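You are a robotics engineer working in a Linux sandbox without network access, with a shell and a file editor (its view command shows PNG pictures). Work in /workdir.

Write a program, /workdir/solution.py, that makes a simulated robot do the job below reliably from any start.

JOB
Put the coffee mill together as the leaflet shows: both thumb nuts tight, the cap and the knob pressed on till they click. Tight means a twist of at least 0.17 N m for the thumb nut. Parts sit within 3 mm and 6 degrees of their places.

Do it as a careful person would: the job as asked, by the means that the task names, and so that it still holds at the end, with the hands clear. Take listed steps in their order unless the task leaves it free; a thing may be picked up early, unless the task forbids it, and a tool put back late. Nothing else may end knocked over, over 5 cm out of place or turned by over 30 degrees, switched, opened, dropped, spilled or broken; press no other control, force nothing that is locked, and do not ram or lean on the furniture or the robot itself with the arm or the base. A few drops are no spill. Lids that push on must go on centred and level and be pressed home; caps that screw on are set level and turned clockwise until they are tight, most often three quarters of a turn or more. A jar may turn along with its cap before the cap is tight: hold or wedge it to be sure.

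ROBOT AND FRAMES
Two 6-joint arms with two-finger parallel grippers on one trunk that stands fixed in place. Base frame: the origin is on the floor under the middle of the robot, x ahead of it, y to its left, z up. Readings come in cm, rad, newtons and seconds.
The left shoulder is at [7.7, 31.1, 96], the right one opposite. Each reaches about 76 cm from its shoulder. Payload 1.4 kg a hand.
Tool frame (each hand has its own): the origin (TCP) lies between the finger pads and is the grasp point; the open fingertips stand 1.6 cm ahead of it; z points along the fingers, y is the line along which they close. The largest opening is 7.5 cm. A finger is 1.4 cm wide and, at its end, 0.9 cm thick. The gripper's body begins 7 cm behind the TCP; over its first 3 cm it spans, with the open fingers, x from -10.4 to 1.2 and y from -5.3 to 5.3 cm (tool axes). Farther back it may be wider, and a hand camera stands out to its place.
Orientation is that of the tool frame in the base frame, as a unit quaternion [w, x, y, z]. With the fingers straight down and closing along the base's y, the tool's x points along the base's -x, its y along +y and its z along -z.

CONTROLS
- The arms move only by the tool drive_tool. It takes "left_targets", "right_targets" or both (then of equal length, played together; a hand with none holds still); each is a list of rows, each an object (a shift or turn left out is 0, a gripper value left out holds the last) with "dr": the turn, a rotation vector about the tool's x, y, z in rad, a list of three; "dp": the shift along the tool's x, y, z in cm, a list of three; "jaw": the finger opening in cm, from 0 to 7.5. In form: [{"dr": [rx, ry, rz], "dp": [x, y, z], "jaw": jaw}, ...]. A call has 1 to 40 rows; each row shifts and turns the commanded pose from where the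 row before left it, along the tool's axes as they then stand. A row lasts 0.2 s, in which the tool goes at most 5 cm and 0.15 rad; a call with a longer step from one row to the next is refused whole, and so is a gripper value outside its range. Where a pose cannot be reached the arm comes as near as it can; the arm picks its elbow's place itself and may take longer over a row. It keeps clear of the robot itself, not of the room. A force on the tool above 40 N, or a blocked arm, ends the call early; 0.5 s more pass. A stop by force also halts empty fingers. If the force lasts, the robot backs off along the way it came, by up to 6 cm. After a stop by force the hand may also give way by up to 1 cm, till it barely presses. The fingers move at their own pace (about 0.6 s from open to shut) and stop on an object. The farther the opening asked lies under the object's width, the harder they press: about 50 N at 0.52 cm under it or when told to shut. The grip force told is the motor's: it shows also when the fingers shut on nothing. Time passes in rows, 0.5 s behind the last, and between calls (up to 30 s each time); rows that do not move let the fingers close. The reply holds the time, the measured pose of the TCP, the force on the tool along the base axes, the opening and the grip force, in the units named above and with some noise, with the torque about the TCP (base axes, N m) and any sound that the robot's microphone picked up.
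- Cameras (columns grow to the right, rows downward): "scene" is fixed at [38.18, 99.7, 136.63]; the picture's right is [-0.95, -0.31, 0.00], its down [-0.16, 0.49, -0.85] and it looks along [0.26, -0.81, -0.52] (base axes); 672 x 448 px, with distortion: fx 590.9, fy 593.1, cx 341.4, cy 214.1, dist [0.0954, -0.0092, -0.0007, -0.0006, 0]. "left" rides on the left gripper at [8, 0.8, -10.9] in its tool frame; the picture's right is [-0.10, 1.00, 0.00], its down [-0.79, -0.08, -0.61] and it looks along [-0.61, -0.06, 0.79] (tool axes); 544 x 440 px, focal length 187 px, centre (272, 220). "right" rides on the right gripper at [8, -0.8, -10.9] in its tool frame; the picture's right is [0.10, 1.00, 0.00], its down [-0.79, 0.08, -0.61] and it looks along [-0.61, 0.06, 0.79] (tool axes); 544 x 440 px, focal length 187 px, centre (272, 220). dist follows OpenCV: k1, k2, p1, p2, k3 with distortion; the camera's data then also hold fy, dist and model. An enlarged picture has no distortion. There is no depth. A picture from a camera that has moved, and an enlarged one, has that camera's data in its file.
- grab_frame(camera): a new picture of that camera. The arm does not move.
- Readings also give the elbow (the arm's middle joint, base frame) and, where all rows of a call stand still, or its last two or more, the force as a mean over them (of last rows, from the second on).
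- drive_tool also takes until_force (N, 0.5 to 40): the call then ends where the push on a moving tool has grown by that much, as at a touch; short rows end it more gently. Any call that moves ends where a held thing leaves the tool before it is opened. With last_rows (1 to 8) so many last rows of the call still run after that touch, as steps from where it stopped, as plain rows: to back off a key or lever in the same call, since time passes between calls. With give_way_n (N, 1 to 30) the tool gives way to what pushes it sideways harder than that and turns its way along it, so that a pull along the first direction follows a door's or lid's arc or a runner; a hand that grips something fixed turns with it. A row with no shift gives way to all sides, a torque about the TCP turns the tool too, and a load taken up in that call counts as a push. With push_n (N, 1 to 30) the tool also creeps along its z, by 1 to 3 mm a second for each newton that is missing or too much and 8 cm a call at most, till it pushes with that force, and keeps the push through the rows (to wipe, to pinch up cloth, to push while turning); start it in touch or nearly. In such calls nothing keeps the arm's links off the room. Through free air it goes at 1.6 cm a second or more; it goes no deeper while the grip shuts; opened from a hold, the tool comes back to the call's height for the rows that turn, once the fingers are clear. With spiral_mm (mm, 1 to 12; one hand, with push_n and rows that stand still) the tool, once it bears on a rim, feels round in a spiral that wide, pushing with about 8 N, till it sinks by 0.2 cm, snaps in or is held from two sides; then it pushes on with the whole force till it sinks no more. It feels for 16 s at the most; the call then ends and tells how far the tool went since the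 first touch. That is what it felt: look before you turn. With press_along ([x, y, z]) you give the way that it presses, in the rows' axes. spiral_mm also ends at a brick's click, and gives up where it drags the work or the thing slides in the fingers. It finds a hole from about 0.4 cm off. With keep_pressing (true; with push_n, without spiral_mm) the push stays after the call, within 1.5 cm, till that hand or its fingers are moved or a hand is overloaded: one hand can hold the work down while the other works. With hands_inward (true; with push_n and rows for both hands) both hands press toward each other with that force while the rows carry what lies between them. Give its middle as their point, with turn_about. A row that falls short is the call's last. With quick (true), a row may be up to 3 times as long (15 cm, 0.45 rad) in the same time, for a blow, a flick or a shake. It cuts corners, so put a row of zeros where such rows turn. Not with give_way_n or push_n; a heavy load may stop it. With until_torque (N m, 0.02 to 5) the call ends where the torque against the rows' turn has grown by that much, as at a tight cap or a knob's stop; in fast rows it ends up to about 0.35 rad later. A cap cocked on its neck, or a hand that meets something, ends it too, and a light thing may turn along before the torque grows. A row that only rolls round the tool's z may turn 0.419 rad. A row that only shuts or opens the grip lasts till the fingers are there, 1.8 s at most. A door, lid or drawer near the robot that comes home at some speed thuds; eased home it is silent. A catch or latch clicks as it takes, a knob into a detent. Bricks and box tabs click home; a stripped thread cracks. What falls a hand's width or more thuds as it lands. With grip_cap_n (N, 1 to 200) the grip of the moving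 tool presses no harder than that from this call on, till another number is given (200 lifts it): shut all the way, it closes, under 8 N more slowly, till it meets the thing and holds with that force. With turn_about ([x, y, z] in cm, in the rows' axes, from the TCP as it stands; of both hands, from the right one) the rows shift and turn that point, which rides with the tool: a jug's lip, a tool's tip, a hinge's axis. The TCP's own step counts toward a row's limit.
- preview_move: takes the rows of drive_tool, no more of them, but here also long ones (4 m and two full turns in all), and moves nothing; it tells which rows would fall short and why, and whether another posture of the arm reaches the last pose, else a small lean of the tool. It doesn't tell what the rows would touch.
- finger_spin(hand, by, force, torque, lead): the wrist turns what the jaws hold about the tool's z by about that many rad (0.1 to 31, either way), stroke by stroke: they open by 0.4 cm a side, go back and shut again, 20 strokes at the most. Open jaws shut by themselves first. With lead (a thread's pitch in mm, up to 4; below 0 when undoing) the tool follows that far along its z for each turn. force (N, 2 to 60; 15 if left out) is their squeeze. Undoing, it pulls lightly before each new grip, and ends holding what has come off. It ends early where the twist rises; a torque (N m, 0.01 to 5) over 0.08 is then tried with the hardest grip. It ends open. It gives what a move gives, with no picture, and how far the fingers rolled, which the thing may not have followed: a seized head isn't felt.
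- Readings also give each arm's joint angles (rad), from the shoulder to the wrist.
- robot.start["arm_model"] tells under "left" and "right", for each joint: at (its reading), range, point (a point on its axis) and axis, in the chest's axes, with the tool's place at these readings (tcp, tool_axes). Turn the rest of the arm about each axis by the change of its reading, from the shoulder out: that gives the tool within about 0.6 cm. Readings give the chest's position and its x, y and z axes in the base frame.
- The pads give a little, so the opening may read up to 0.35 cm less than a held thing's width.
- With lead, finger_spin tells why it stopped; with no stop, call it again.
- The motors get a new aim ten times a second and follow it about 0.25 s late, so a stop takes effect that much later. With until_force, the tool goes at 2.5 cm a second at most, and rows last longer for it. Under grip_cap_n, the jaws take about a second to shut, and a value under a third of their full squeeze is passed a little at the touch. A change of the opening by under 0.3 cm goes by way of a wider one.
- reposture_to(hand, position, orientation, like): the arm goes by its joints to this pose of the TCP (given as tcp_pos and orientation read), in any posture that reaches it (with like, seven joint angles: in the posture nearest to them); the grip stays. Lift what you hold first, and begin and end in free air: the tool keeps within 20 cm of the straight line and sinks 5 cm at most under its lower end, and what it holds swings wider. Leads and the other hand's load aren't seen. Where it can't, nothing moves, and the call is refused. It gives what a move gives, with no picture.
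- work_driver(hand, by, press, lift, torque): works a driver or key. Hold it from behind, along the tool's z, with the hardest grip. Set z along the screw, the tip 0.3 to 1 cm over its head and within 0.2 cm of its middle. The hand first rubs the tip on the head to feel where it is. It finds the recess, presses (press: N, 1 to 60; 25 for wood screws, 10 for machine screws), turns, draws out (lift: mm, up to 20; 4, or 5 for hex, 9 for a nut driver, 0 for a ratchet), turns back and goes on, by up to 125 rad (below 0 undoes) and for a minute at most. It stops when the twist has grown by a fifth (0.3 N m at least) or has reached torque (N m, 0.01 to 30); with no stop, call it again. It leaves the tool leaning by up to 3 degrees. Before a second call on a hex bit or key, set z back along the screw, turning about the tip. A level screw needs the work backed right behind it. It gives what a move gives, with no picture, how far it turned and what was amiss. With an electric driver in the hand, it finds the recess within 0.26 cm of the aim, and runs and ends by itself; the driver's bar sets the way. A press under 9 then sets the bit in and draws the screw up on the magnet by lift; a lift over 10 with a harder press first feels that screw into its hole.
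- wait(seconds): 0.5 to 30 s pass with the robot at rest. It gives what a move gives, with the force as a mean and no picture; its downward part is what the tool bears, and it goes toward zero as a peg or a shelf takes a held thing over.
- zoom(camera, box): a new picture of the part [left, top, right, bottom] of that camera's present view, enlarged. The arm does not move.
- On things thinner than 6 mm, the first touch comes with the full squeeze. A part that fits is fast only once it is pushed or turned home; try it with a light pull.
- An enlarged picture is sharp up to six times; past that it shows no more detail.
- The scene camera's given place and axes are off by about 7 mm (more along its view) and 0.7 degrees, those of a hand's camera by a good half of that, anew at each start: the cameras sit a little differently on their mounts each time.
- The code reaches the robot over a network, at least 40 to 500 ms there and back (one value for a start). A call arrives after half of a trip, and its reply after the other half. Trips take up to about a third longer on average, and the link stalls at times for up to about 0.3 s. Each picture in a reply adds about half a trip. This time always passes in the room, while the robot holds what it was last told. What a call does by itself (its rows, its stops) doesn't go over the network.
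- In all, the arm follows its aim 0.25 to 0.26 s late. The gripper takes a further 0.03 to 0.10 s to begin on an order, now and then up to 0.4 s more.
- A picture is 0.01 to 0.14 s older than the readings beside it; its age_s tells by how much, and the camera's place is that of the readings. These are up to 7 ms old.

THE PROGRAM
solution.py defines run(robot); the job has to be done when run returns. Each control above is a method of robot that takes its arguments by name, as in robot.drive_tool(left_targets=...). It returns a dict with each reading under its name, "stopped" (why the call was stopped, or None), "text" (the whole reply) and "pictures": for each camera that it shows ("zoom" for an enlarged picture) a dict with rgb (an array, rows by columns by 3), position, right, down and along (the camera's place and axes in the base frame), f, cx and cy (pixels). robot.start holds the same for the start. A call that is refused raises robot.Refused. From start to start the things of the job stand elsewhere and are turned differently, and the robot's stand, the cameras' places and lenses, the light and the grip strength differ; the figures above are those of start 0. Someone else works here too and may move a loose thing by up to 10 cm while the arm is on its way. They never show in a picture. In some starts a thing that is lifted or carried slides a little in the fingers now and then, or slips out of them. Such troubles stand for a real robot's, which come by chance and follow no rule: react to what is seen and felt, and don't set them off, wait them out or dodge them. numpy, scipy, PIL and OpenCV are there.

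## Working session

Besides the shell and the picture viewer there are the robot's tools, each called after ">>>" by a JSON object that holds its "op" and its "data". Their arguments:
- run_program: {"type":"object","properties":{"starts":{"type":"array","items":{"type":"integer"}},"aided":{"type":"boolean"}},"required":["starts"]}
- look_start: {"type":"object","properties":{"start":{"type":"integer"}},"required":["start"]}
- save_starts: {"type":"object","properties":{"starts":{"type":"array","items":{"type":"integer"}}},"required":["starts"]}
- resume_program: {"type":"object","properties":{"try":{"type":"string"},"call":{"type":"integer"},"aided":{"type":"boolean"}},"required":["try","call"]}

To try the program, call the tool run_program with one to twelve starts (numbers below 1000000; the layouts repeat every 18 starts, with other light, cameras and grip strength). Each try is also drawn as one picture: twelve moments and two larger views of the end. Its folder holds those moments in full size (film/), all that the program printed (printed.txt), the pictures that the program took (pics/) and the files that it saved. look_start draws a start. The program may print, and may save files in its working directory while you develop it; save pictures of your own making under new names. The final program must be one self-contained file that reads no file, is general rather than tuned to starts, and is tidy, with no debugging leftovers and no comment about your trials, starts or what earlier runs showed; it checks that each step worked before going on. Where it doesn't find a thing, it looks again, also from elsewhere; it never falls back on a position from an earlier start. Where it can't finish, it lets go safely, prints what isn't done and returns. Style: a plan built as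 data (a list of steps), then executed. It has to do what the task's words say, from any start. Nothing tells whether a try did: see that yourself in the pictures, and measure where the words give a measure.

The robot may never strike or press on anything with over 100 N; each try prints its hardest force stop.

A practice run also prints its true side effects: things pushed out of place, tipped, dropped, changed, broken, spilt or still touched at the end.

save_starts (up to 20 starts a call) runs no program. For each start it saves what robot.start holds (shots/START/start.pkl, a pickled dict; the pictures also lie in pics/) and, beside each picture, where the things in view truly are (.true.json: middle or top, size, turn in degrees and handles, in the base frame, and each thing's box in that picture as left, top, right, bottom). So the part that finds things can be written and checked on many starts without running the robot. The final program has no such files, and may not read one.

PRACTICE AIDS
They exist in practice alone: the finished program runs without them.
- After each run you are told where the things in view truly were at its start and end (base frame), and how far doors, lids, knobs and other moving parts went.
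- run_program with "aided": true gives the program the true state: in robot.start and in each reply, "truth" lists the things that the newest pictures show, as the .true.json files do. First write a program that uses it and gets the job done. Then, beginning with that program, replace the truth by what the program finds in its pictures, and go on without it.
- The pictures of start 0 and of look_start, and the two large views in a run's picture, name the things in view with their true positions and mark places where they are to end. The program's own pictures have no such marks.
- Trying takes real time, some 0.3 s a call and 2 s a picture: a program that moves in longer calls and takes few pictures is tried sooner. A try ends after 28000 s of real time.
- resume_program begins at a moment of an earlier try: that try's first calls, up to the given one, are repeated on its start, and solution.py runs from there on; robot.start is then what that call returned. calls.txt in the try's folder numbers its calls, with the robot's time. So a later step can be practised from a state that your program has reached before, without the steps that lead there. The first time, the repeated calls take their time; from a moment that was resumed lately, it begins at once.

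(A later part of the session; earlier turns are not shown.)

View /workdir/v/a.png

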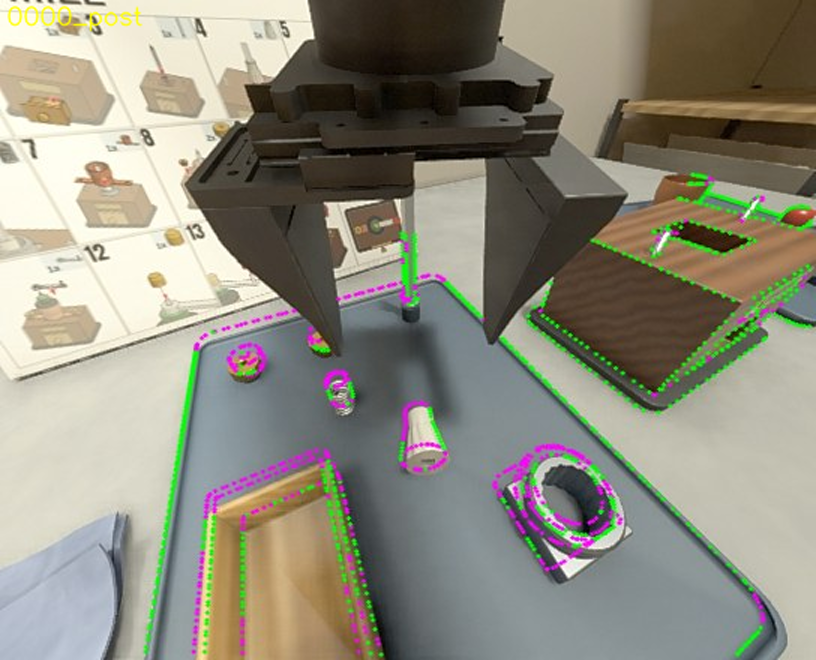

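```bash
cd /workdir && ls && wc -l src/*.py && cat build.py
```

```text
G1.pkl
P1.pkl
Q1.pkl
__pycache__
build.py
cal0.pkl
cal1.pkl
cal12.pkl
cal15.pkl
cal2.pkl
cal4.pkl
cal6.pkl
cal9.pkl
dev0.py
devhook.py
devlib.py
devmore.py
dry.py
ed.py
exp
fr_012_start3.pkl
fr_013_start3.pkl
fr_014_start14.pkl
fr_014_start3.pkl
ideal.py
kin.py
ld.py
lg.sh
m1.py
m10.py
m11.py
m12.py
m13.py
m2.py
m3.py
m4.py
m5.py
m6.py
m7.py
m8.py
m9.py
mont.py
pics
plot.py
rep.py
rp.py
runs
shapes0.py
shapes1.py
shapes2.py
shots
solution.py
src
src_ctx10a
src_ctx3
src_ctx5
src_ctx6
src_ctx7
src_ctx9a
st.py
start0
survey.pkl
t1.py
t10.py
t2.py
t3.py
t4.py
t5.py
t6.py
t7.py
t8.py
t9.py
truth0.pkl
v
   219 src/a_geom.py
   251 src/b_fit.py
   163 src/c_parts.py
   394 src/d_arm.py
    62 src/e_search.py
   192 src/f_bench.py
   221 src/g_room.py
    69 src/h_scout.py
   173 src/i_hands.py
   244 src/j_fit.py
   219 src/k_steps.py
    53 src/z_run.py
  2260 total
import glob,sys
src=''.join(open(f).read() for f in sorted(glob.glob('/workdir/src/*.py')))
if len(sys.argv)>1:
    src+='\n\nDEV_ARGS=%r\n'%(sys.argv[2:],)+open('/workdir/devhook.py').read()
open('/workdir/solution.py','w').write(src)
```

```bash
cd /workdir && cat src/f_bench.py
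```

```text
# ---------------------------------------------------------------- what is known about the work bench

GOOD_MATCH, FAIR_MATCH = 0.68, 0.55
COLOUR_TOLERANCE = 0.3


class Part(Body):
    def __init__(self, kind, T):
        super().__init__(kind.name, kind.shape, T)
        self.kind, self.width = kind, kind.width
        self.seat = None    # the seat that it is in, or on its way into
        self.toppled = lean_of(T) > 30 * DEG
        self.seen_from = T[:3, 3] + UP
        self.clicked = False


class Bench:
    """The mill, the trays and the parts, as the hand cameras have seen them."""

    def __init__(self, robot):
        self.left, self.right = self.arms = Arm(robot, "left"), Arm(robot, "right")
        self.left.other, self.right.other = self.right, self.left
        self.mill, self.trays, self.parts, self.stands = None, [], [], []

    @property
    def solids(self):
        return [self.mill] * bool(self.mill) + self.parts + self.stands

    @property
    def screens(self):
        """Everything that may hide something from a camera."""
        return self.solids + [body for arm in self.arms for body in (arm.fingers, arm.palm)]

    def on_floor(self, spots):
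        """The spots moved up or down on to the mill, tray or table beneath them."""
        spots = np.array(spots, float).reshape(-1, 3)
        spots[:, 2] = TABLE
        for tray in self.trays:
            spots[(np.abs(apply(inv(tray.world), spots)) < TRAY.high)[:, :2].all(1), 2] += TRAY_FLOOR
        spots[(np.abs(apply(inv(self.mill.T), spots))[:, :2] < (7.5, 5.5)).all(1), 2] += MILL_TOP
        return spots

    def beside_mill(self, arm):
        return self.mill.place + (0, math.copysign(27, arm.base[1]), 0)

    def place_camera(self, arm):
        """Finds from the sight of its own fingers where a camera sits on its hand."""
        picture, nominal = arm.picture(apply(arm.T, (0, 0, -1.0)), 4.6), arm.mount
        shifts = np.vstack([level_grid(UP * z, 1.2, 0.15) for z in np.arange(-1.6, 1.7, 0.2)])
        scores = Outline(picture, arm.fingers, [arm.palm], 120).scores(shifts @ arm.T[:3, :3].T, 0.1)
        arm.camera.T = shifted(nominal, -shifts[np.argmax(scores)])
        fit = Fit([(picture, arm.fingers)], {arm.camera: (nominal, spread([0.4, 0.4, 0.6], 0.3))}, [arm.palm])
        if fit.match(arm.fingers) < FAIR_MATCH:
            arm.camera.T = nominal
            raise Trouble(f"the {arm.side} camera does not make out its fingers")

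    def find_mill(self, arm):
        """Searches the whole view for the mill. The first sight of it fixes the frame for both arms."""
        picture, prior, screens = arm.picture(), arm.prior(), [arm.fingers, arm.palm]
        spots = level_grid((arm.base[0] + 48, 0, TABLE), 36, 0.6)
        spots = spots[picture.inside(picture.project(spots), 30) & (np.abs(spots[:, 0] - arm.base[0] - 48) < 22)]
        probe = Body("mill", MILL)

        def attempt():
            priors = {arm.tool: prior, probe: (probe.T, spread([5, 5, 0.01], [0.01, 0.01, 10]))}
            for width in (1.6, 0.5):
                fit = Fit([(picture, probe)], priors, screens, width)
            return fit.match(probe), fit

        if best_of(probe, search(picture, MILL, spots, yaws(-90, 110, 8), 0.7, screens, 8), attempt, [arm.tool])[0] < 0.62:
            arm.tool.T = prior[0]
            raise Trouble("the mill is not to be seen")
        self.mill = self.mill or Body("mill", MILL, pose(probe.place, yaw_of(probe.T)))
        arm.tool.T = self.mill.T @ inv(probe.T) @ arm.T
        arm.learn(Fit([(picture, self.mill)], {arm.tool: prior}, screens))
        self.focus_on_mill(arm)

    def focus_on_mill(self, arm):
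        arm.learn(Fit([(arm.picture(self.mill.place + 6 * UP, 10), self.mill)], {arm.tool: arm.prior()}, self.screens))

    def orient(self, arm):
        """Takes a picture and learns from the mill and the trays in it where the hand truly is, and if the mill has shifted."""
        picture, prior, mill = arm.picture(), arm.prior(), self.mill.T
        marks, doubt = [self.mill] + self.trays, np.linalg.inv(prior[1])
        width = float(np.clip(2 * math.sqrt(doubt[:3, :3].trace() + 400 * doubt[3:, 3:].trace()), 0.5, 2.0))
        rng, results = np.random.default_rng(0), []

        def attempt(tool, place, band, freedom=1.0):
            arm.tool.T, self.mill.T = tool, place
            priors = {arm.tool: prior, self.mill: (place, spread([0.03 * freedom] * 2 + [1e-4], [1e-4, 1e-4, 0.3 * freedom]))}
            for band in [band] + [0.4] * (band > 0.9 or bool(results)):
                fit = Fit([(picture, mark) for mark in marks], priors, self.screens, band)
            worst = min([fit.match(mark) for mark in marks if sum(map(len, fit.support.get(mark, []))) > 100], default=1)
            results.append((fit.match(*marks) - max(0.0, FAIR_MATCH - worst) - 0.1 * (freedom > 1), fit, arm.T, self.mill.T))
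            return results[-1][0]

        guesses = [prior[0] @ from_twist(1.5 * bool(k) * rng.multivariate_normal(np.zeros(6), doubt)) for k in range(12)]
        if not any(attempt(tool, mill, width + 0.1 * k) > GOOD_MATCH for k, tool in enumerate(guesses)) and self.trays:
            arm.tool.T = prior[0]
            if max(result[0] for result in results) < 0.6:
                turns = yaws(yaw_of(mill) / DEG, 64, 8)
                for place in search(picture, MILL, level_grid(mill[:3, 3], 12, 0.6), turns, 0.7, [arm.fingers, arm.palm], 4):
                    attempt(prior[0], place, 1.6, 40)
        score, fit, arm.tool.T, self.mill.T = max(results, key=lambda result: result[0])
        if score < 0.5:
            arm.tool.T, self.mill.T = prior[0], mill
            raise Trouble(f"the {arm.side} camera does not make out the mill and the trays")
        arm.learn(fit)
        return picture

    def find_tray(self, arm):
        """Searches the arm's side of the mill for a tray."""
        picture = self.orient(arm)
        spots = level_grid(self.beside_mill(arm), 12, 0.5)
        spots = spots[picture.inside(picture.project(spots), 80)]
        tray = Body("tray", TRAY)

        def attempt():
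            for width in (1.2, 0.4):
                fit = Fit([(picture, tray), (picture, self.mill)],
                          {arm.tool: arm.prior(), tray: (tray.T, spread([2, 2, 0.01], [0.01, 0.01, 5]))}, self.screens, width)
            arm.tool.T = arm.prior()[0]
            return fit.match(tray), fit

        if best_of(tray, search(picture, TRAY, spots, yaws(-90, 70, 2.5), 0.5, self.screens, 5), attempt)[0] < 0.62:
            raise Trouble(f"no tray is to be seen on the {arm.side}")
        tray.T = pose((*tray.place[:2], TABLE), yaw_of(tray.T))
        self.trays.append(tray)
        return tray

    def fit_resting(self, part, picture, width):
        """Fits a part that rests on a level floor; tells how well its edges and its colour agree."""
        turn = [2, 2, 10] if part.toppled else [0.1, 2 if part.name == "crank" else 0.1, 10 if part.kind.period else 0.01]
        axes = np.kron(np.eye(2), part.T[:3, :3] if part.toppled else np.eye(3))
        fit = Fit([(picture, part)], {part: (part.T, axes.T @ spread([0.6, 0.6, width / 6], turn) @ axes)}, self.screens, width)
        return fit.match(part) - max(0.0, colour_gap(picture, part, self.screens) - COLOUR_TOLERANCE), fit

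    def candidates(self, kind, lean, picture, middle, radius):
        """The few likeliest poses round a place for a part whose axis leans by so many degrees, as parts."""
        shape = kind.shape
        period = 360 if lean % 180 else kind.period * (kind.name not in ("spindle", "cone burr"))
        slack = 0.3 if period and shape.reach > 4 else 0.17
        turns = [leaning(yaw, lean * DEG) for yaw in np.arange(0, max(period, 1) * DEG, 1.6 * slack / shape.reach)]
        spots = self.on_floor(level_grid(middle, radius, 1.3 * slack))
        if kind.name == "crank":
            spots = np.vstack([spots, spots + UP])
        uv = picture.project(spots + apply(shape.resting(0 * UP, turns[0]), shape.middle))
        keep = picture.inside(uv, 5)
        keep &= kind.colour_gap(hues(picture.smooth[tuple(np.clip(uv, 0, picture.size - 1).astype(int).T[::-1])])) < 2.25 * COLOUR_TOLERANCE
        keep &= picture.near_edge(uv, 0.6 * min(shape.high - shape.low) * picture.f / norm(middle - picture.camera.place))
        others = [body for body in self.solids if body.name != kind.name + " stand"]
        for body in others:
            keep &= body.shape.distance(apply(inv(body.world), spots + 0.6 * UP)) > 0.5
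        parts = [Part(kind, T) for T in search(picture, shape, spots[keep], turns, slack, self.screens, 10)]
        parts = [part for part in parts if share_in_sight(picture.camera.place, part, self.screens) > 0.55][:6]
        scores = {part: self.fit_resting(part, picture, 2 * slack)[0] for part in parts}
        parts = [part for part in parts if scores[part] > 0.5
                 and all(body.shape.distance(apply(inv(body.world) @ part.T, [shape.middle])) > 0.1 for body in others)]
        return sorted(parts, key=scores.get, reverse=True)[:3]

    def find_part(self, arm, kind, leans, picture, middle, radius):
        """Searches round a place for a part not yet known, and checks it in enlarged pictures."""
        scores = {}
        for lean in leans:
            for part in self.candidates(kind, lean, picture, middle, radius):
                if (score := self.examine(arm, part, 0.3, range(0, 360, 30) if lean % 180 else (0,))) > FAIR_MATCH:
                    scores[part] = score - 0.08 * part.toppled
                    break
        part = max(scores, key=scores.get, default=None)
        if part:
            part.seen_from = arm.camera.place
            self.add(part)
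        return part

    def add(self, part):
        """Notes a part and, at the first sight of it, the stand that it has on its tray."""
        self.parts.append(part)
        if part.name in STANDS and not any(stand.name == part.name + " stand" for stand in self.stands):
            self.stands.append(Body(part.name + " stand", STANDS[part.name], part.T))

    def examine(self, arm, part, width, angles=(0,)):
        """Fits a resting part to an enlarged picture of it, trying it turned by each of the angles (degrees)."""
        first, middle = part.T, apply(part.T, part.shape.middle)
        picture = arm.picture(middle, part.shape.reach + 0.6)
        if part.name in ("spindle", "cone burr") and not part.toppled:
            angles = 0, 30, -30
        starts = [turned(first, angle * DEG * UP, middle) for angle in angles]
        score, _ = best_of(part, starts, lambda: self.fit_resting(part, picture, width))
        part.T = min(part.kind.twins(part.T), key=lambda twin: norm(gap_between(first, twin)[3:]))
        return score
```

```bash
cd /workdir && cat src/d_arm.py
```

```text
# ---------------------------------------------------------------- the arms

JOINTS = [0, 1, 3, 4, 5, 6]
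TRAIL = np.array([0.28, 0.82, 0.61, 0.55, 0.38, 0.38]) * DEG   # by friction, each joint stays this far behind its aim
SCATTER = np.array([0.08, 0.2, 0.2, 0.2, 0.15, 0.15]) * DEG     # and comes to rest about this far off
STIFFNESS = np.array([80.0, 80.0, 80.0, 10.0, 10.0, 10.0])      # N m per rad
ELBOW_STRAIGHT, ELBOW_STEADY = 0.24, 0.95   # an arm that is stretched farther than the second angle sways


class Trouble(Exception):
    """A step did not go as planned."""


class Slipped(Trouble):
    """What the fingers held has left them."""


class Caught(Exception):
    """A hand does not come free, so that any further move would drag things along."""


FAULTS = Trouble, ArithmeticError, LookupError, StopIteration, ValueError


def gap_between(T, target, point=None):
    """The shift of a point riding on T and the turn, both in base axes, that bring T to the target."""
    point = T[:3, 3] if point is None else point
    return np.r_[apply(target @ inv(T), point) - point, rotvec(target[:3, :3] @ T[:3, :3].T)]


def blend(a, b, share):
    gap = share * gap_between(a, b)
    return pose(a[:3, 3] + gap[:3], rot(gap[3:]) @ a[:3, :3])


def eased(count):
    """Shares of a way, one for each row, that start and end slowly."""
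    shares = np.arange(1, count + 1) / count
    return shares - 0.6 * np.sin(2 * math.pi * shares) / (2 * math.pi)


def size_of(gap, lever=20.0):
    return max(norm(gap[:3]), lever * norm(gap[3:]))


def camera_pose(view):
    return pose(view["position"], Rotation.from_matrix(np.c_[view["right"], view["down"], view["along"]]).as_matrix())


def joint_change(J, gap):
    """The small change of the joint angles that closes a gap at the tool."""
    weights = np.array([1, 1, 1, 20, 20, 20.0])
    J = weights[:, None] * J
    return np.linalg.solve(J.T @ J + 0.2 * np.eye(6), J.T @ (weights * gap))


class Linkage:
    """The arm's kinematics as its motors tell them."""

    def __init__(self, model, chest):
        self.zero = np.array(model["at"])[JOINTS]
        self.limits = np.array(model["range"])[JOINTS].T
        self.limits[0, 2] = ELBOW_STRAIGHT + 0.15
        self.pivots = np.array(model["point"])[JOINTS] + chest
        self.axes = np.array([unit(model["axis"][k]) for k in JOINTS])
        self.tool = pose(np.add(model["tcp"], chest), Rotation.from_matrix(np.transpose(model["tool_axes"])).as_matrix())

    def unfold(self, q):
        """The tool's pose, and the pivots and axes of the joints."""
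        T, pivots, axes = np.eye(4), [], []
        for pivot, axis, angle in zip(self.pivots, self.axes, q - self.zero):
            pivots.append(T[:3, :3] @ pivot + T[:3, 3])
            axes.append(T[:3, :3] @ axis)
            R = rot(axis * angle)
            T = T @ pose(pivot - R @ pivot, R)
        return T @ self.tool, np.array(pivots), np.array(axes)

    def forward(self, q):
        """The tool's pose, and its Jacobian about the TCP in base axes."""
        T, pivots, axes = self.unfold(q)
        return T, np.c_[np.cross(axes, T[:3, 3] - pivots), axes].T

    def skeleton(self, q):
        """Points along the middle of the forearm, the hand and its camera."""
        T, pivots, _ = self.unfold(q)
        hand = apply(T, [(-4.4, 0, z) for z in (-24, -19, -14, -9)] + [(-1, 0, -3), (1, 0, -11), (6, 0, -12)])
        return np.vstack([np.linspace(pivots[2], pivots[3], 7), hand])

    def ease(self, q):
        """The least angle that a joint has left before its limit."""
        return float(min((q - self.limits[0]).min(), (self.limits[1] - q).min()))


class Calibration:
    """Learns from pictures how the tool's true pose differs from the one that the motors tell.

    A Kalman filter over the arm's footing, its joints' offsets and play, the tool's seat, and a local rest that fades.
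    """

    PIVOT = np.array([45.0, 0.0, 85.0])
    LOCAL = np.r_[[0.12] * 3, [0.17 * DEG] * 3]

    def __init__(self, linkage):
        self.linkage = linkage
        self.state = np.zeros(30)
        self.covariance = np.diag(np.r_[2, 2, 1, np.array([0.7, 1.2, 3, 0.5, 1, 1.5, 2.3, 1.5, 2.8]) * DEG,
                                        np.array([0.05, 0.15, 0.1, 0.1, 0.05, 0.05]) * DEG,
                                        [0.25] * 3, [0.4 * DEG] * 3, self.LOCAL] ** 2)

    def predict(self, q, slack=0.0):
        footing, offsets, play, seat, local = self.state.reshape(5, 6)
        T, J = self.linkage.forward(q + offsets + play * slack)
        T = shifted(turned(T @ from_twist(seat), footing[3:], self.PIVOT), footing[:3] + local[:3])
        return turned(T, local[3:], T[:3, 3]), J

    def features(self, q, slack):
        """How the tool's pose, along its own axes, depends on the state."""
        T, J = self.predict(q, slack)
        footing, back = np.eye(6), np.kron(np.eye(2), T[:3, :3].T)
        footing[:3, 3:] = np.cross(np.eye(3), T[:3, 3] - self.PIVOT).T
        return np.hstack([back @ footing, back @ J, back @ (J * slack), np.eye(6), back])

    def doubt(self, q, slack):
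        F = self.features(q, slack)
        return F @ self.covariance @ F.T + np.linalg.inv(spread(0.02, 0.04))

    def fade(self, distance):
        keep = np.r_[np.ones(24), np.full(6, math.exp(-distance / 25))]
        self.state *= keep
        self.covariance = self.covariance * np.outer(keep, keep) + np.diag((1 - keep ** 2) * np.r_[np.zeros(24), self.LOCAL] ** 2)

    def learn(self, q, slack, seen, covariance):
        doubt = self.doubt(q, slack)
        gain = self.covariance @ self.features(q, slack).T @ np.linalg.inv(doubt)
        self.covariance = self.covariance - gain @ (doubt - covariance) @ gain.T
        for _ in range(2):
            self.state += gain @ to_twist(inv(self.predict(q, slack)[0]) @ seen)


class Arm:
    """One arm with its hand and camera. All poses that it takes and tells are true ones, not those of the motors."""

    def __init__(self, robot, side):
        self.robot, self.side, self.other, self.held = robot, side, None, None
        start = robot.start
        self.linkage = Linkage(start["arm_model"][side], np.array(start["chest position"]))
        self.calibration = Calibration(self.linkage)
        self.base = self.linkage.pivots[0]
        self.tool = Body(side + " tool")
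        self.fingers = Body(side + " fingers", parent=self.tool)
        self.palm = Body(side + " palm", PALM, parent=self.tool)
        self.q = self.aim = np.array(start[side + "_joint angles"])[JOINTS]
        self.sag, self.trail, self.jaw = np.zeros(6), TRAIL.copy(), None
        self.run = math.inf     # the length of the shifts that the motors have summed up since they were told a pose outright
        self.take(start)
        self.aim = self.q.copy()
        view = start["pictures"][side]
        self.mount = inv(self.linkage.forward(self.q)[0]) @ camera_pose(view)
        self.camera = Body(side + " camera", None, self.mount, self.tool)
        self.lens = Picture(view, self.camera)

    def take(self, reply):
        q = np.array(reply[self.side + "_joint angles"])[JOINTS]
        T, J = self.linkage.forward(q)
        q = q + J[:3].T @ np.linalg.solve(J[:3] @ J[:3].T + 200 * np.eye(3), reply[self.side + "_tcp_pos"] - T[:3, 3])
        self.calibration.fade(size_of(J @ (q - self.q)))
        self.note(q)
        self.force = np.array(reply[self.side + "_wrist_force"])
        self.torque = np.array(reply[self.side + "_ft_torque"])
        jaw = float(np.clip(reply[self.side + "_grip_width"], 0, OPEN))
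        if self.jaw is None or abs(jaw - self.jaw) > 0.06:
            self.jaw, self.fingers.shape = jaw, hand_shape(jaw)

    def note(self, q):
        self.q = q
        self.tool.T = self.calibration.predict(q, self.slack)[0]

    @property
    def T(self):
        return self.tool.T

    @property
    def lag(self):
        """How far the joints are behind their aims, beyond what the load explains."""
        return self.aim - self.q - self.give(self.q)

    @property
    def slack(self):
        return np.clip(self.lag / self.trail, -1, 1)

    @property
    def strained(self):
        """Whether some joint is farther behind its aim than friction explains."""
        return bool((np.abs(self.lag) > self.trail + np.array([0.6, 1.0, 1.1, 1.4, 1.0, 1.0]) * DEG).any())

    def azimuth(self, point):
        return math.atan2(point[1] - self.base[1], point[0] - self.base[0])

    def gap_to_other(self, q, other_q=None):
        """Roughly the room between this arm at these joint angles and the other one."""
        theirs = self.other.linkage.skeleton(self.other.q if other_q is None else other_q)
        return float(np.linalg.norm(self.linkage.skeleton(q)[:, None] - theirs, axis=2).min()) - 10

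    def prior(self):
        return self.calibration.predict(self.q, self.slack)[0], np.linalg.inv(self.calibration.doubt(self.q, self.slack))

    def learn(self, fit):
        self.calibration.learn(self.q, self.slack, self.T, np.linalg.inv(fit.information(self.tool)))
        self.note(self.q)

    def joints_for(self, target, q=None):
        """The joint angles that put the tool at the target, or None."""
        q = np.array([-self.azimuth(target[:3, 3]), 0.6, 1.3, 0.7, 1.57, 0]) if q is None else q
        last = np.inf
        for _ in range(30):
            T, J = self.calibration.predict(q)
            gap = gap_between(T, target)
            size = math.hypot(norm(gap[:3]), 20 * norm(gap[3:]))
            if size < 0.005:
                return q
            if size > 0.995 * last:
                break
            last, change = size, joint_change(J, gap)
            q = np.clip(q + change * min(1, 0.5 / np.abs(change).max()), *self.linkage.limits)
        return None

    def jacobian(self, point=None):
        J = self.calibration.predict(self.q)[1]
        if point is not None:
            J[:3] += np.cross(J[3:].T, point - self.T[:3, 3]).T
        return J

    def play(self, aims, jaw=None, jaw_first=False, **options):
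        """Gives the motors these joint aims, one a row, and the fingers an opening: meanwhile, or first."""
        rows = [{"dp": [0, 0, 0]}] if jaw_first or not aims else []
        before, here = self.aim, self.linkage.forward(self.aim)[0]
        for aim in aims:
            there, first = self.linkage.forward(aim)[0], here
            length = size_of(gap_between(here, there), 33)
            count, self.run = int(length / 4.8) + 1, self.run + length + 0.5
            for k in range(count):
                step = blend(first, there, (k + 1) / count)
                twist = to_twist(inv(here) @ step)
                rows.append({"dp": twist[:3].tolist(), "dr": twist[3:].tolist()})
                here = step
            self.aim = aim
        if jaw is not None:
            rows[0]["jaw"] = float(np.clip(jaw, 0, OPEN))
        for first in range(0, len(rows), 40):
            try:
                reply = self.robot.drive_tool(**{self.side + "_targets": rows[first:first + 40]}, **options)
            except self.robot.Refused as refusal:
                self.aim = before
                raise Trouble(f"a move of the {self.side} arm was refused: {refusal}") from refusal
            self.take(reply)
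            self.other.take(reply)
            if self.held and re.search(r"heard:.*(snap|click)", reply["text"]):
                self.held.clicked = True
            stop = reply["stopped"] or next((line for line in reply["text"].splitlines() if "out of reach" in line), "")
            if stop:
                self.aim, self.run = self.q.copy(), math.inf
            if "left the tool" in stop or (self.held and self.jaw < 0.35 * self.held.width):
                raise Slipped(f"the part slipped out of the {self.side} hand")
            if stop:
                raise Trouble(f"the {self.side} arm stopped: {stop}")
        return reply

    def resync(self):
        """In free air, tells the motors outright to stay where they are, since a long sum of shifts drifts from its aim."""
        aim = self.q + self.give(self.q)
        if self.run > 90 and self.linkage.ease(aim) > 0.1:
            T = self.linkage.forward(aim)[0]
            with contextlib.suppress(self.robot.Refused):
                reply = self.robot.reposture_to(hand=self.side, position=T[:3, 3].tolist(), like=np.insert(aim, 2, 0).tolist(),
                                                orientation=np.roll(Rotation.from_matrix(T[:3, :3]).as_quat(), 1).tolist())
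                self.aim, self.run = aim, 0.0
                self.take(reply)

    def follow(self, poses, jaw=None, free=True, push=(0, 0, 0), **options):
        """Passes through the poses, aiming ahead of each joint by what holds it back.

        free: it touches nothing, so that its lag tells its friction; push: a force (N, base axes) that it is to exert.
        """
        lead = self.slack
        if free:
            self.resync()
        aims, q, mark, way = [], self.q, self.q, np.zeros(6)
        for target in poses:
            q = self.joints_for(target, q)
            if q is None:
                raise Trouble(f"the {self.side} arm does not reach that far")
            moved = np.abs(q - mark) > 0.6 * SCATTER
            way, mark = np.where(moved, np.sign(q - mark), way), np.where(moved, q, mark)
            aims.append(q + self.give(q, push) + np.where(way, way, lead) * self.trail)
        reply = self.play(aims, jaw, **options)
        if free:
            surprise = np.clip(np.abs(way) * self.lag - way * self.trail, -2 * SCATTER, 2 * SCATTER)
            self.sag += 0.07 * surprise
            self.trail = np.clip(self.trail + 0.05 * way * surprise, 0.6 * TRAIL, 1.6 * TRAIL)
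        return reply

    def give(self, q, push=(0, 0, 0)):
        """How far the soft joints give way when the fingertips bear their load and exert a force."""
        force = np.add(push, UP * (self.held.kind.weight if self.held else 0.0))
        if not force.any():
            return self.sag
        T, J = self.calibration.predict(q)
        return self.sag + J.T @ np.r_[force, np.cross(T[:3, :3] @ (0, 0, 1.0), force)] / 100 / STIFFNESS

    def twist(self, point):
        """The torque (N m) on the tool about the vertical through a point."""
        return float(self.torque[2] + np.cross(self.T[:3, 3] - point, self.force)[2] / 100)

    def relax(self):
        """Stops pushing."""
        self.play([self.q + self.give(self.q)])

    def move(self, *waypoints, step=3.0, jaw=None, free=True):
        """Straight from waypoint to waypoint, by about a step (cm) a row, easing in and out."""
        poses = []
        for a, b in zip((self.T,) + waypoints, waypoints):
            poses += [blend(a, b, share) for share in eased(int(1.3 * size_of(gap_between(a, b)) / step) + 1)]
        return self.follow(poses, jaw, free)

    def settle(self, target, side, ahead, turn, point, way=UP, tries=8):
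        """Nudges the fewest joints till a point on the tool is at its target; tells how many tolerances it is still off.

        It may stay off by side across the way and by ahead along it (cm), and by a turn (degrees).
        """
        riding, weights = apply(inv(self.T), point), np.eye(6) / (turn * DEG)
        weights[:3, :3] = np.eye(3) / side + np.outer(way, way) * (1 / ahead - 1 / side)
        for attempt in range(tries + 1):
            point = apply(self.T, riding)
            gap = weights @ gap_between(self.T, target, point)
            miss = max(norm(gap[:3] - way * (gap[:3] @ way)), abs(gap[:3] @ way), norm(gap[3:]))
            if miss < 1 or attempt == tries or (attempt and self.strained):
                return miss
            J = weights @ self.jacobian(point)
            noise, options = ((J * SCATTER) ** 2).sum(0), []
            for chosen in np.array(list(itertools.product((False, True), repeat=6))[1:]):
                change = np.zeros(6)
                change[chosen] = np.linalg.solve(J[:, chosen].T @ J[:, chosen] + np.eye(chosen.sum()) * 100, J[:, chosen].T @ gap)
                options.append((norm(gap - J @ change) ** 2 + 0.5 * noise[chosen].sum() + 0.03 * chosen.sum(), change))
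            self.nudge(min(options, key=lambda option: option[0])[1])

    def nudge(self, change):
        """Moves some joints by small angles and leaves the others stuck where they are."""
        way = np.sign(change)
        lead = way * np.clip(way * self.lag, 0.85 * self.trail, self.trail + 3 * SCATTER)
        idle = np.clip(self.lag, -0.75 * self.trail, 0.75 * self.trail)
        return self.play([self.q + self.give(self.q) + np.where(way, change + lead, idle)])

    def brace(self, target):
        """Takes up the joints' friction in the directions toward a target, so that they will all start together."""
        q = self.joints_for(target, self.q)
        if q is not None:
            way = np.sign(q - self.q) * (np.abs(q - self.q) > 0.6 * SCATTER)
            self.play([np.where(way, self.q + self.give(self.q) + 0.75 * way * self.trail, self.aim)])

    def dip(self, target, point, way, gap=0.65, depth=0.4):
        """Lowers a point on the tool through its target by the shoulder alone, which keeps it exactly on one arc.

        Tells whether it could be lined up for that.
        """
        riding = apply(inv(self.T), point)
        rate = self.jacobian(point)[:, 1]
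        per_cm, mark = 1 / (rate[:3] @ way), apply(target, riding)
        above = shifted(turned(target, -gap * per_cm * rate[3:], mark), -gap * per_cm * rate[:3])
        if self.settle(above, 0.06, 0.3, 1.2, point, unit(per_cm * rate[:3])) > 4:
            return False
        self.nudge(np.eye(6)[1] * per_cm * max(0.1, depth + (mark - apply(self.T, riding)) @ way))
        return True

    def open(self, width=OPEN):
        self.play([], width)

    def shut(self, force):
        self.play([], 0, grip_cap_n=force)
        return self.jaw

    def picture(self, point=None, radius=0.0):
        """The camera's whole view, or an enlargement of what lies within a radius of a point. Notes how far the arm has crept."""
        if point is None:
            view = self.robot.grab_frame(camera=self.side)["pictures"][self.side]
        else:
            local, size = apply(inv(self.camera.world), point), self.lens.size
            half = size / 2 * np.clip(2 * self.lens.f * radius / max(local[2], 1.0) / size[1], 1 / 6, 1)
            middle = np.clip(self.lens.pixels(local), half, size - half)
            view = self.robot.zoom(camera=self.side, box=np.r_[middle - half, middle + half].tolist())["pictures"]["zoom"]
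        T, J = self.linkage.forward(self.q)
        self.note(self.q + joint_change(J, gap_between(T, camera_pose(view) @ inv(self.mount))))
        return Picture(view, self.camera)
```

```bash
cd /workdir && cat src/h_scout.py src/i_hands.py
```

```text
# ---------------------------------------------------------------- looking round

class Scout(Planner):
    """Takes the cameras to where they can find things."""

    asides = 0, 25, -25     # degrees; each search begins from another of these sides

    def get_bearings(self):
        """Finds the cameras on the hands, then the mill, a tray on each side of it and the parts on the trays."""
        for arm in self.arms:
            side = np.sign(arm.base[1])
            views = [tool_pose((x, side * y, 101), -side * heading * DEG, tilt * DEG)
                     for x, y, heading, tilt in ((36, 22, 15, 25), (32, 26, 30, 32), (33, 15, 0, 32), (38, 32, 45, 25))]
            self.try_views(arm, views, lambda: (self.place_camera(arm), self.find_mill(arm)))
        for arm in self.arms:
            middle = self.beside_mill(arm)
            views = [self.viewpoint(arm, middle, arm.azimuth(middle) + aside * DEG, distance, 32, 30)
                     for aside, distance in ((0, 30), (25, 32), (-25, 32), (0, 24))]
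            self.try_views(arm, views, lambda: self.find_tray(arm))
        self.look_round(lambda: not self.missing(), at_first=True)

    def try_views(self, arm, views, action):
        for attempt, view in enumerate(views, 1):
            try:
                self.travel(arm, view, OPEN)
                return action()
            except Trouble:
                if attempt == len(views):
                    raise

    def missing(self):
        return [kind for kind in KINDS.values() for _ in range(kind.count - sum(part.kind is kind for part in self.parts))]

    def look_over(self, arm, middle, aside, at_first):
        """Searches the bench round a place for the parts whose places are not known. At first they all stand upright."""
        view = self.viewpoint(arm, middle, arm.azimuth(middle) + aside * DEG, 28, 31, 30)
        if size_of(gap_between(arm.T, view)) > 6:
            self.travel(arm, view, OPEN)
        self.orient(arm)
        picture = arm.picture(middle + 3 * UP, 17)
        picture.camera = Body("camera", None, arm.camera.world)
        for kind in self.missing():
            self.find_part(arm, kind, (0,) if at_first else (0, *kind.leans), picture, middle, 17)

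    def look_round(self, done, at_first=False):
        """Looks over the trays from several sides, then over the table round them, till done tells that it is enough."""
        places = [(arm, tray.place, aside) for aside in self.asides for arm, tray in zip(self.arms, self.trays)]
        self.asides = self.asides[1:] + self.asides[:1]
        if not at_first:
            places += [(arm, self.mill.place + (ahead, math.copysign(out, arm.base[1]), 0), 0)
                       for ahead, out in ((-10, 8), (-8, 40), (10, 12)) for arm in self.arms]
        for place in places:
            if done():
                break
            with contextlib.suppress(Trouble):
                self.look_over(*place, at_first)

    def find(self, kind):
        """A loose part of the kind, looked for from more and more places if none is known."""
        def loose():
            return [part for part in self.parts if part.kind is kind and not part.seat]

        if not loose():
            self.look_round(loose)
        if not loose():
            raise Trouble(f"the {kind.name} is nowhere to be seen")
        return loose()[0]


# ---------------------------------------------------------------- handling parts

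GRIP_FORCE = 40


def carrying(arm, T):
    """The tool pose that has the held part at T."""
    return T @ inv(arm.held.T)


class Handler(Scout):
    """Picks parts up, keeps track of them in the fingers and puts them down."""

    def reach_for(self, arm, part, hold, jaw):
        """Brings the open fingers round a part, looking at it once more on the way."""
        self.travel(arm, poised(part.T @ hold), OPEN if not part.seat else jaw)
        self.orient(arm)
        first, ray = part.T, unit(part.place - part.seen_from)
        for depth in (0, 0.9, -0.9, 1.8, -1.8):
            part.T = shifted(first, depth * ray)
            if self.examine(arm, part, 0.6) > (GOOD_MATCH - 0.05 if depth else 0.5):
                break
        else:
            self.parts.remove(part)
            raise Trouble(f"the {part.name} is not where it was")
        target = part.T @ hold
        arm.move(shifted(backed(target, 1.5), 0.5 * UP), jaw=jaw, step=2)
        arm.move(shifted(target, 0.1 * UP), step=0.7)
        arm.settle(target, 0.2, 0.13, 1.5, apply(arm.T, FINGER_CORNER))

    def grip(self, part, grasp):
        arm, part.T, part.width = grasp.arm, grasp.source, part.kind.width_in(grasp.hold)
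        self.reach_for(arm, part, grasp.hold, grasp.jaw)
        if not -0.6 < arm.shut(GRIP_FORCE) - part.width < 0.35:
            arm.open(grasp.jaw)
            self.withdraw(arm)
            raise Trouble(f"the fingers did not get hold of the {part.name}")
        part.attach(arm.tool)
        arm.held = part
        part.T = shifted(part.T, (0, -apply(part.T @ grasp.hold, FINGER_PAD)[1], 0))

    def pick(self, part, grasp):
        self.grip(part, grasp)
        grasp.arm.move(shifted(grasp.arm.T, LIFT), step=1.2)
        self.inspect(grasp.arm)

    @staticmethod
    def in_hand(part, slide):
        """What is known of a held part: the pads centre it and keep it parallel, but it may slide and swing between them."""
        about = part.T @ pose(part.kind.grip)
        to_tool = np.kron(np.eye(2), part.T[:3, :3])
        to_tool[:3, 3:] = np.cross(np.eye(3), about[:3, 3] - part.T[:3, 3]).T @ part.T[:3, :3]
        return part.T, to_tool.T @ spread([slide, 0.06, slide], [2, 10 * slide, 2]) @ to_tool

    def inspect(self, arm):
        """Finds from an enlarged picture how the part sits in the fingers."""
        part, first = arm.held, arm.held.T
        picture = arm.picture(apply(part.world, part.shape.middle), part.shape.reach + 0.8)
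        down = unit(-arm.T[2, :3] * (1, 0, 1))
        ahead, grip = np.cross((0, 1, 0), down), apply(first, part.kind.grip)

        def attempt():
            moved = part.T is not first
            fit = Fit([(picture, part)], {part: self.in_hand(part, 0.25)}, self.screens, 0.35)
            return fit.match(part) - 0.03 * moved, fit

        slides = [0 * down, 0.45 * down, 0.9 * down, -0.5 * down, 0.6 * ahead, -0.6 * ahead]
        starts = [shifted(turned(first, (0, swing * DEG, 0), grip), slide) for slide in slides for swing in (0, 12, -12)]
        starts += [T for swing in (0, 6, -6) for T in part.kind.swung(turned(first, (0, swing * DEG, 0), grip))[1:]]
        return best_of(part, [first] + starts[1:], attempt)[0]

    def release(self, arm):
        part, arm.held = arm.held, None
        arm.relax()
        part.attach(None)
        arm.follow([arm.T], part.width + SNUG, free=False)
        self.withdraw(arm)

    @staticmethod
    def withdraw(arm):
        """Draws the open fingers back, or out by another way if they are caught."""
        for way in (-arm.T[:3, 2], UP, arm.T[:3, 1], -arm.T[:3, 1], -arm.T[:3, 2]):
            first = arm.T
            arm.move(shifted(first, 1.5 * way), step=0.8, free=False)
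            if gap_between(first, arm.T)[:3] @ way > 0.5 or not arm.strained:
                break
            arm.relax()
        else:
            raise Caught(f"the {arm.side} hand is caught")
        arm.move(shifted(backed(arm.T, 2.5), UP))
        arm.open()

    def put_down(self, arm, T):
        """Sets the held part down and looks at it; one that had toppled may end up any way round, and is searched for anew."""
        part = arm.held
        self.travel(arm, carrying(arm, shifted(T, LIFT)))
        self.orient(arm)
        self.inspect(arm)
        arm.move(carrying(arm, shifted(T, 0.4 * UP)), step=1)
        arm.settle(carrying(arm, shifted(T, 0.4 * UP)), 0.5, 0.3, 1.5, part.place)
        arm.follow([carrying(arm, shifted(T, 0.15 * UP)), carrying(arm, T)], free=False, push=-(1.5 + part.kind.weight) * UP)
        self.release(arm)
        if not part.toppled:
            part.T = pose(self.on_floor(part.place)[0], yaw_of(part.T))
            self.orient(arm)
        if part.toppled or self.examine(arm, part, 0.5) < 0.5:
            self.parts.remove(part)

    def has_room(self, part, T):
        return self.room(part.kind.skin, [shifted(T, 0.2 * UP)], self.obstacles(part)).min() > 0.15

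    def set_aside(self, arm):
        """Puts the held part down wherever there is room for it and for the hand."""
        part, obstacles = arm.held, self.obstacles(arm.held)
        stance = part.world[:3, :3] if part.toppled else np.eye(3)
        for spot in self.free_spots(part, self.arms):
            poses = [T for turn in yaws(0, 360, 15) if self.has_room(part, T := part.shape.resting(spot, turn @ stance))]
            comforts = [self.comfort(arm, [carrying(arm, shifted(T, rise)) for rise in (0.3 * UP, LIFT)],
                                     part.width + SNUG, obstacles) for T in poses]
            if max(comforts, default=-math.inf) > -2:
                return self.put_down(arm, poses[np.argmax(comforts)])
        raise Trouble(f"there is no room to put the {part.name} down")

    def relay(self, part, poses, goals=None):
        """Moves a part to the first of the poses that a hand can take it to, and another on to one of the goals; tells if it did."""
        sources = self.ways_to_lift(part, part.T)
        for T in poses:
            grasp = self.has_room(part, T) and self.best_grasp(sources, self.ways_to_lift(part, T, sources))
            if grasp and (goals is None or self.ways_to_lift(part, T, goals)):
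                self.pick(part, grasp)
                self.put_down(grasp.arm, grasp.goal)
                return True
        return False

    def stand_up(self, part):
        """Turns a toppled part as far upright as a hand can, near the robot, and lets it tip on to its foot."""
        places = [(spot, arm.azimuth(spot) + turn * DEG) for arm in self.arms for spot in self.free_spots(part, [arm])[:4]
                  for turn in (0, 180)]
        leans = np.arange(lean_of(part.T) / DEG - 70, lean_of(part.T) / DEG, 5).clip(0)
        poses = [part.shape.resting(spot, leaning(heading, lean * DEG)) for lean in leans for spot, heading in places]
        if not self.relay(part, poses + self.waystations(part)):
            self.parts.remove(part)
            raise Trouble(f"no hand can stand the {part.name} up")

    def waystations(self, part):
        """Poses on the trays for a part that one hand passes to the other, or takes anew from another side."""
        if part.toppled:
            return [part.shape.resting(spot, leaning(arm.azimuth(spot) + turn * DEG, lean_of(part.T))) for arm in self.arms
                    for spot in self.free_spots(part, [arm])[:8] for turn in (0, 30, -30, 60, -60)]
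        spots = self.free_spots(part, self.arms)[:12] if part.name != "spindle" else []
        return [pose(spot, yaw_of(part.T) + turn * DEG) for spot in spots for turn in (0, 35, -35, 70, -70)[:5 if part.kind.period > 90 else 1]]

    def fetch(self, kind, goal, way_out):
        """Gets a part into a hand that can also take it to a goal, first standing it up or moving it nearer if need be."""
        for _ in range(6):
            part = self.find(kind)
            if part.toppled and kind.name != "spindle":
                self.stand_up(part)
                continue
            sources = self.ways_to_lift(part, part.T)
            for bend in (ELBOW_STEADY - 0.15, 0.0):
                goals = self.ways_to_hold(part, goal, way_out, SNUG, bend)
                if grasp := self.best_grasp(sources, goals):
                    self.pick(part, grasp)
                    return grasp.arm
                if goals and self.relay(part, self.waystations(part), goals):
                    break
            else:
                self.parts.remove(part)
                break
        raise Trouble(f"no hand can take the {kind.name} to its place")
```

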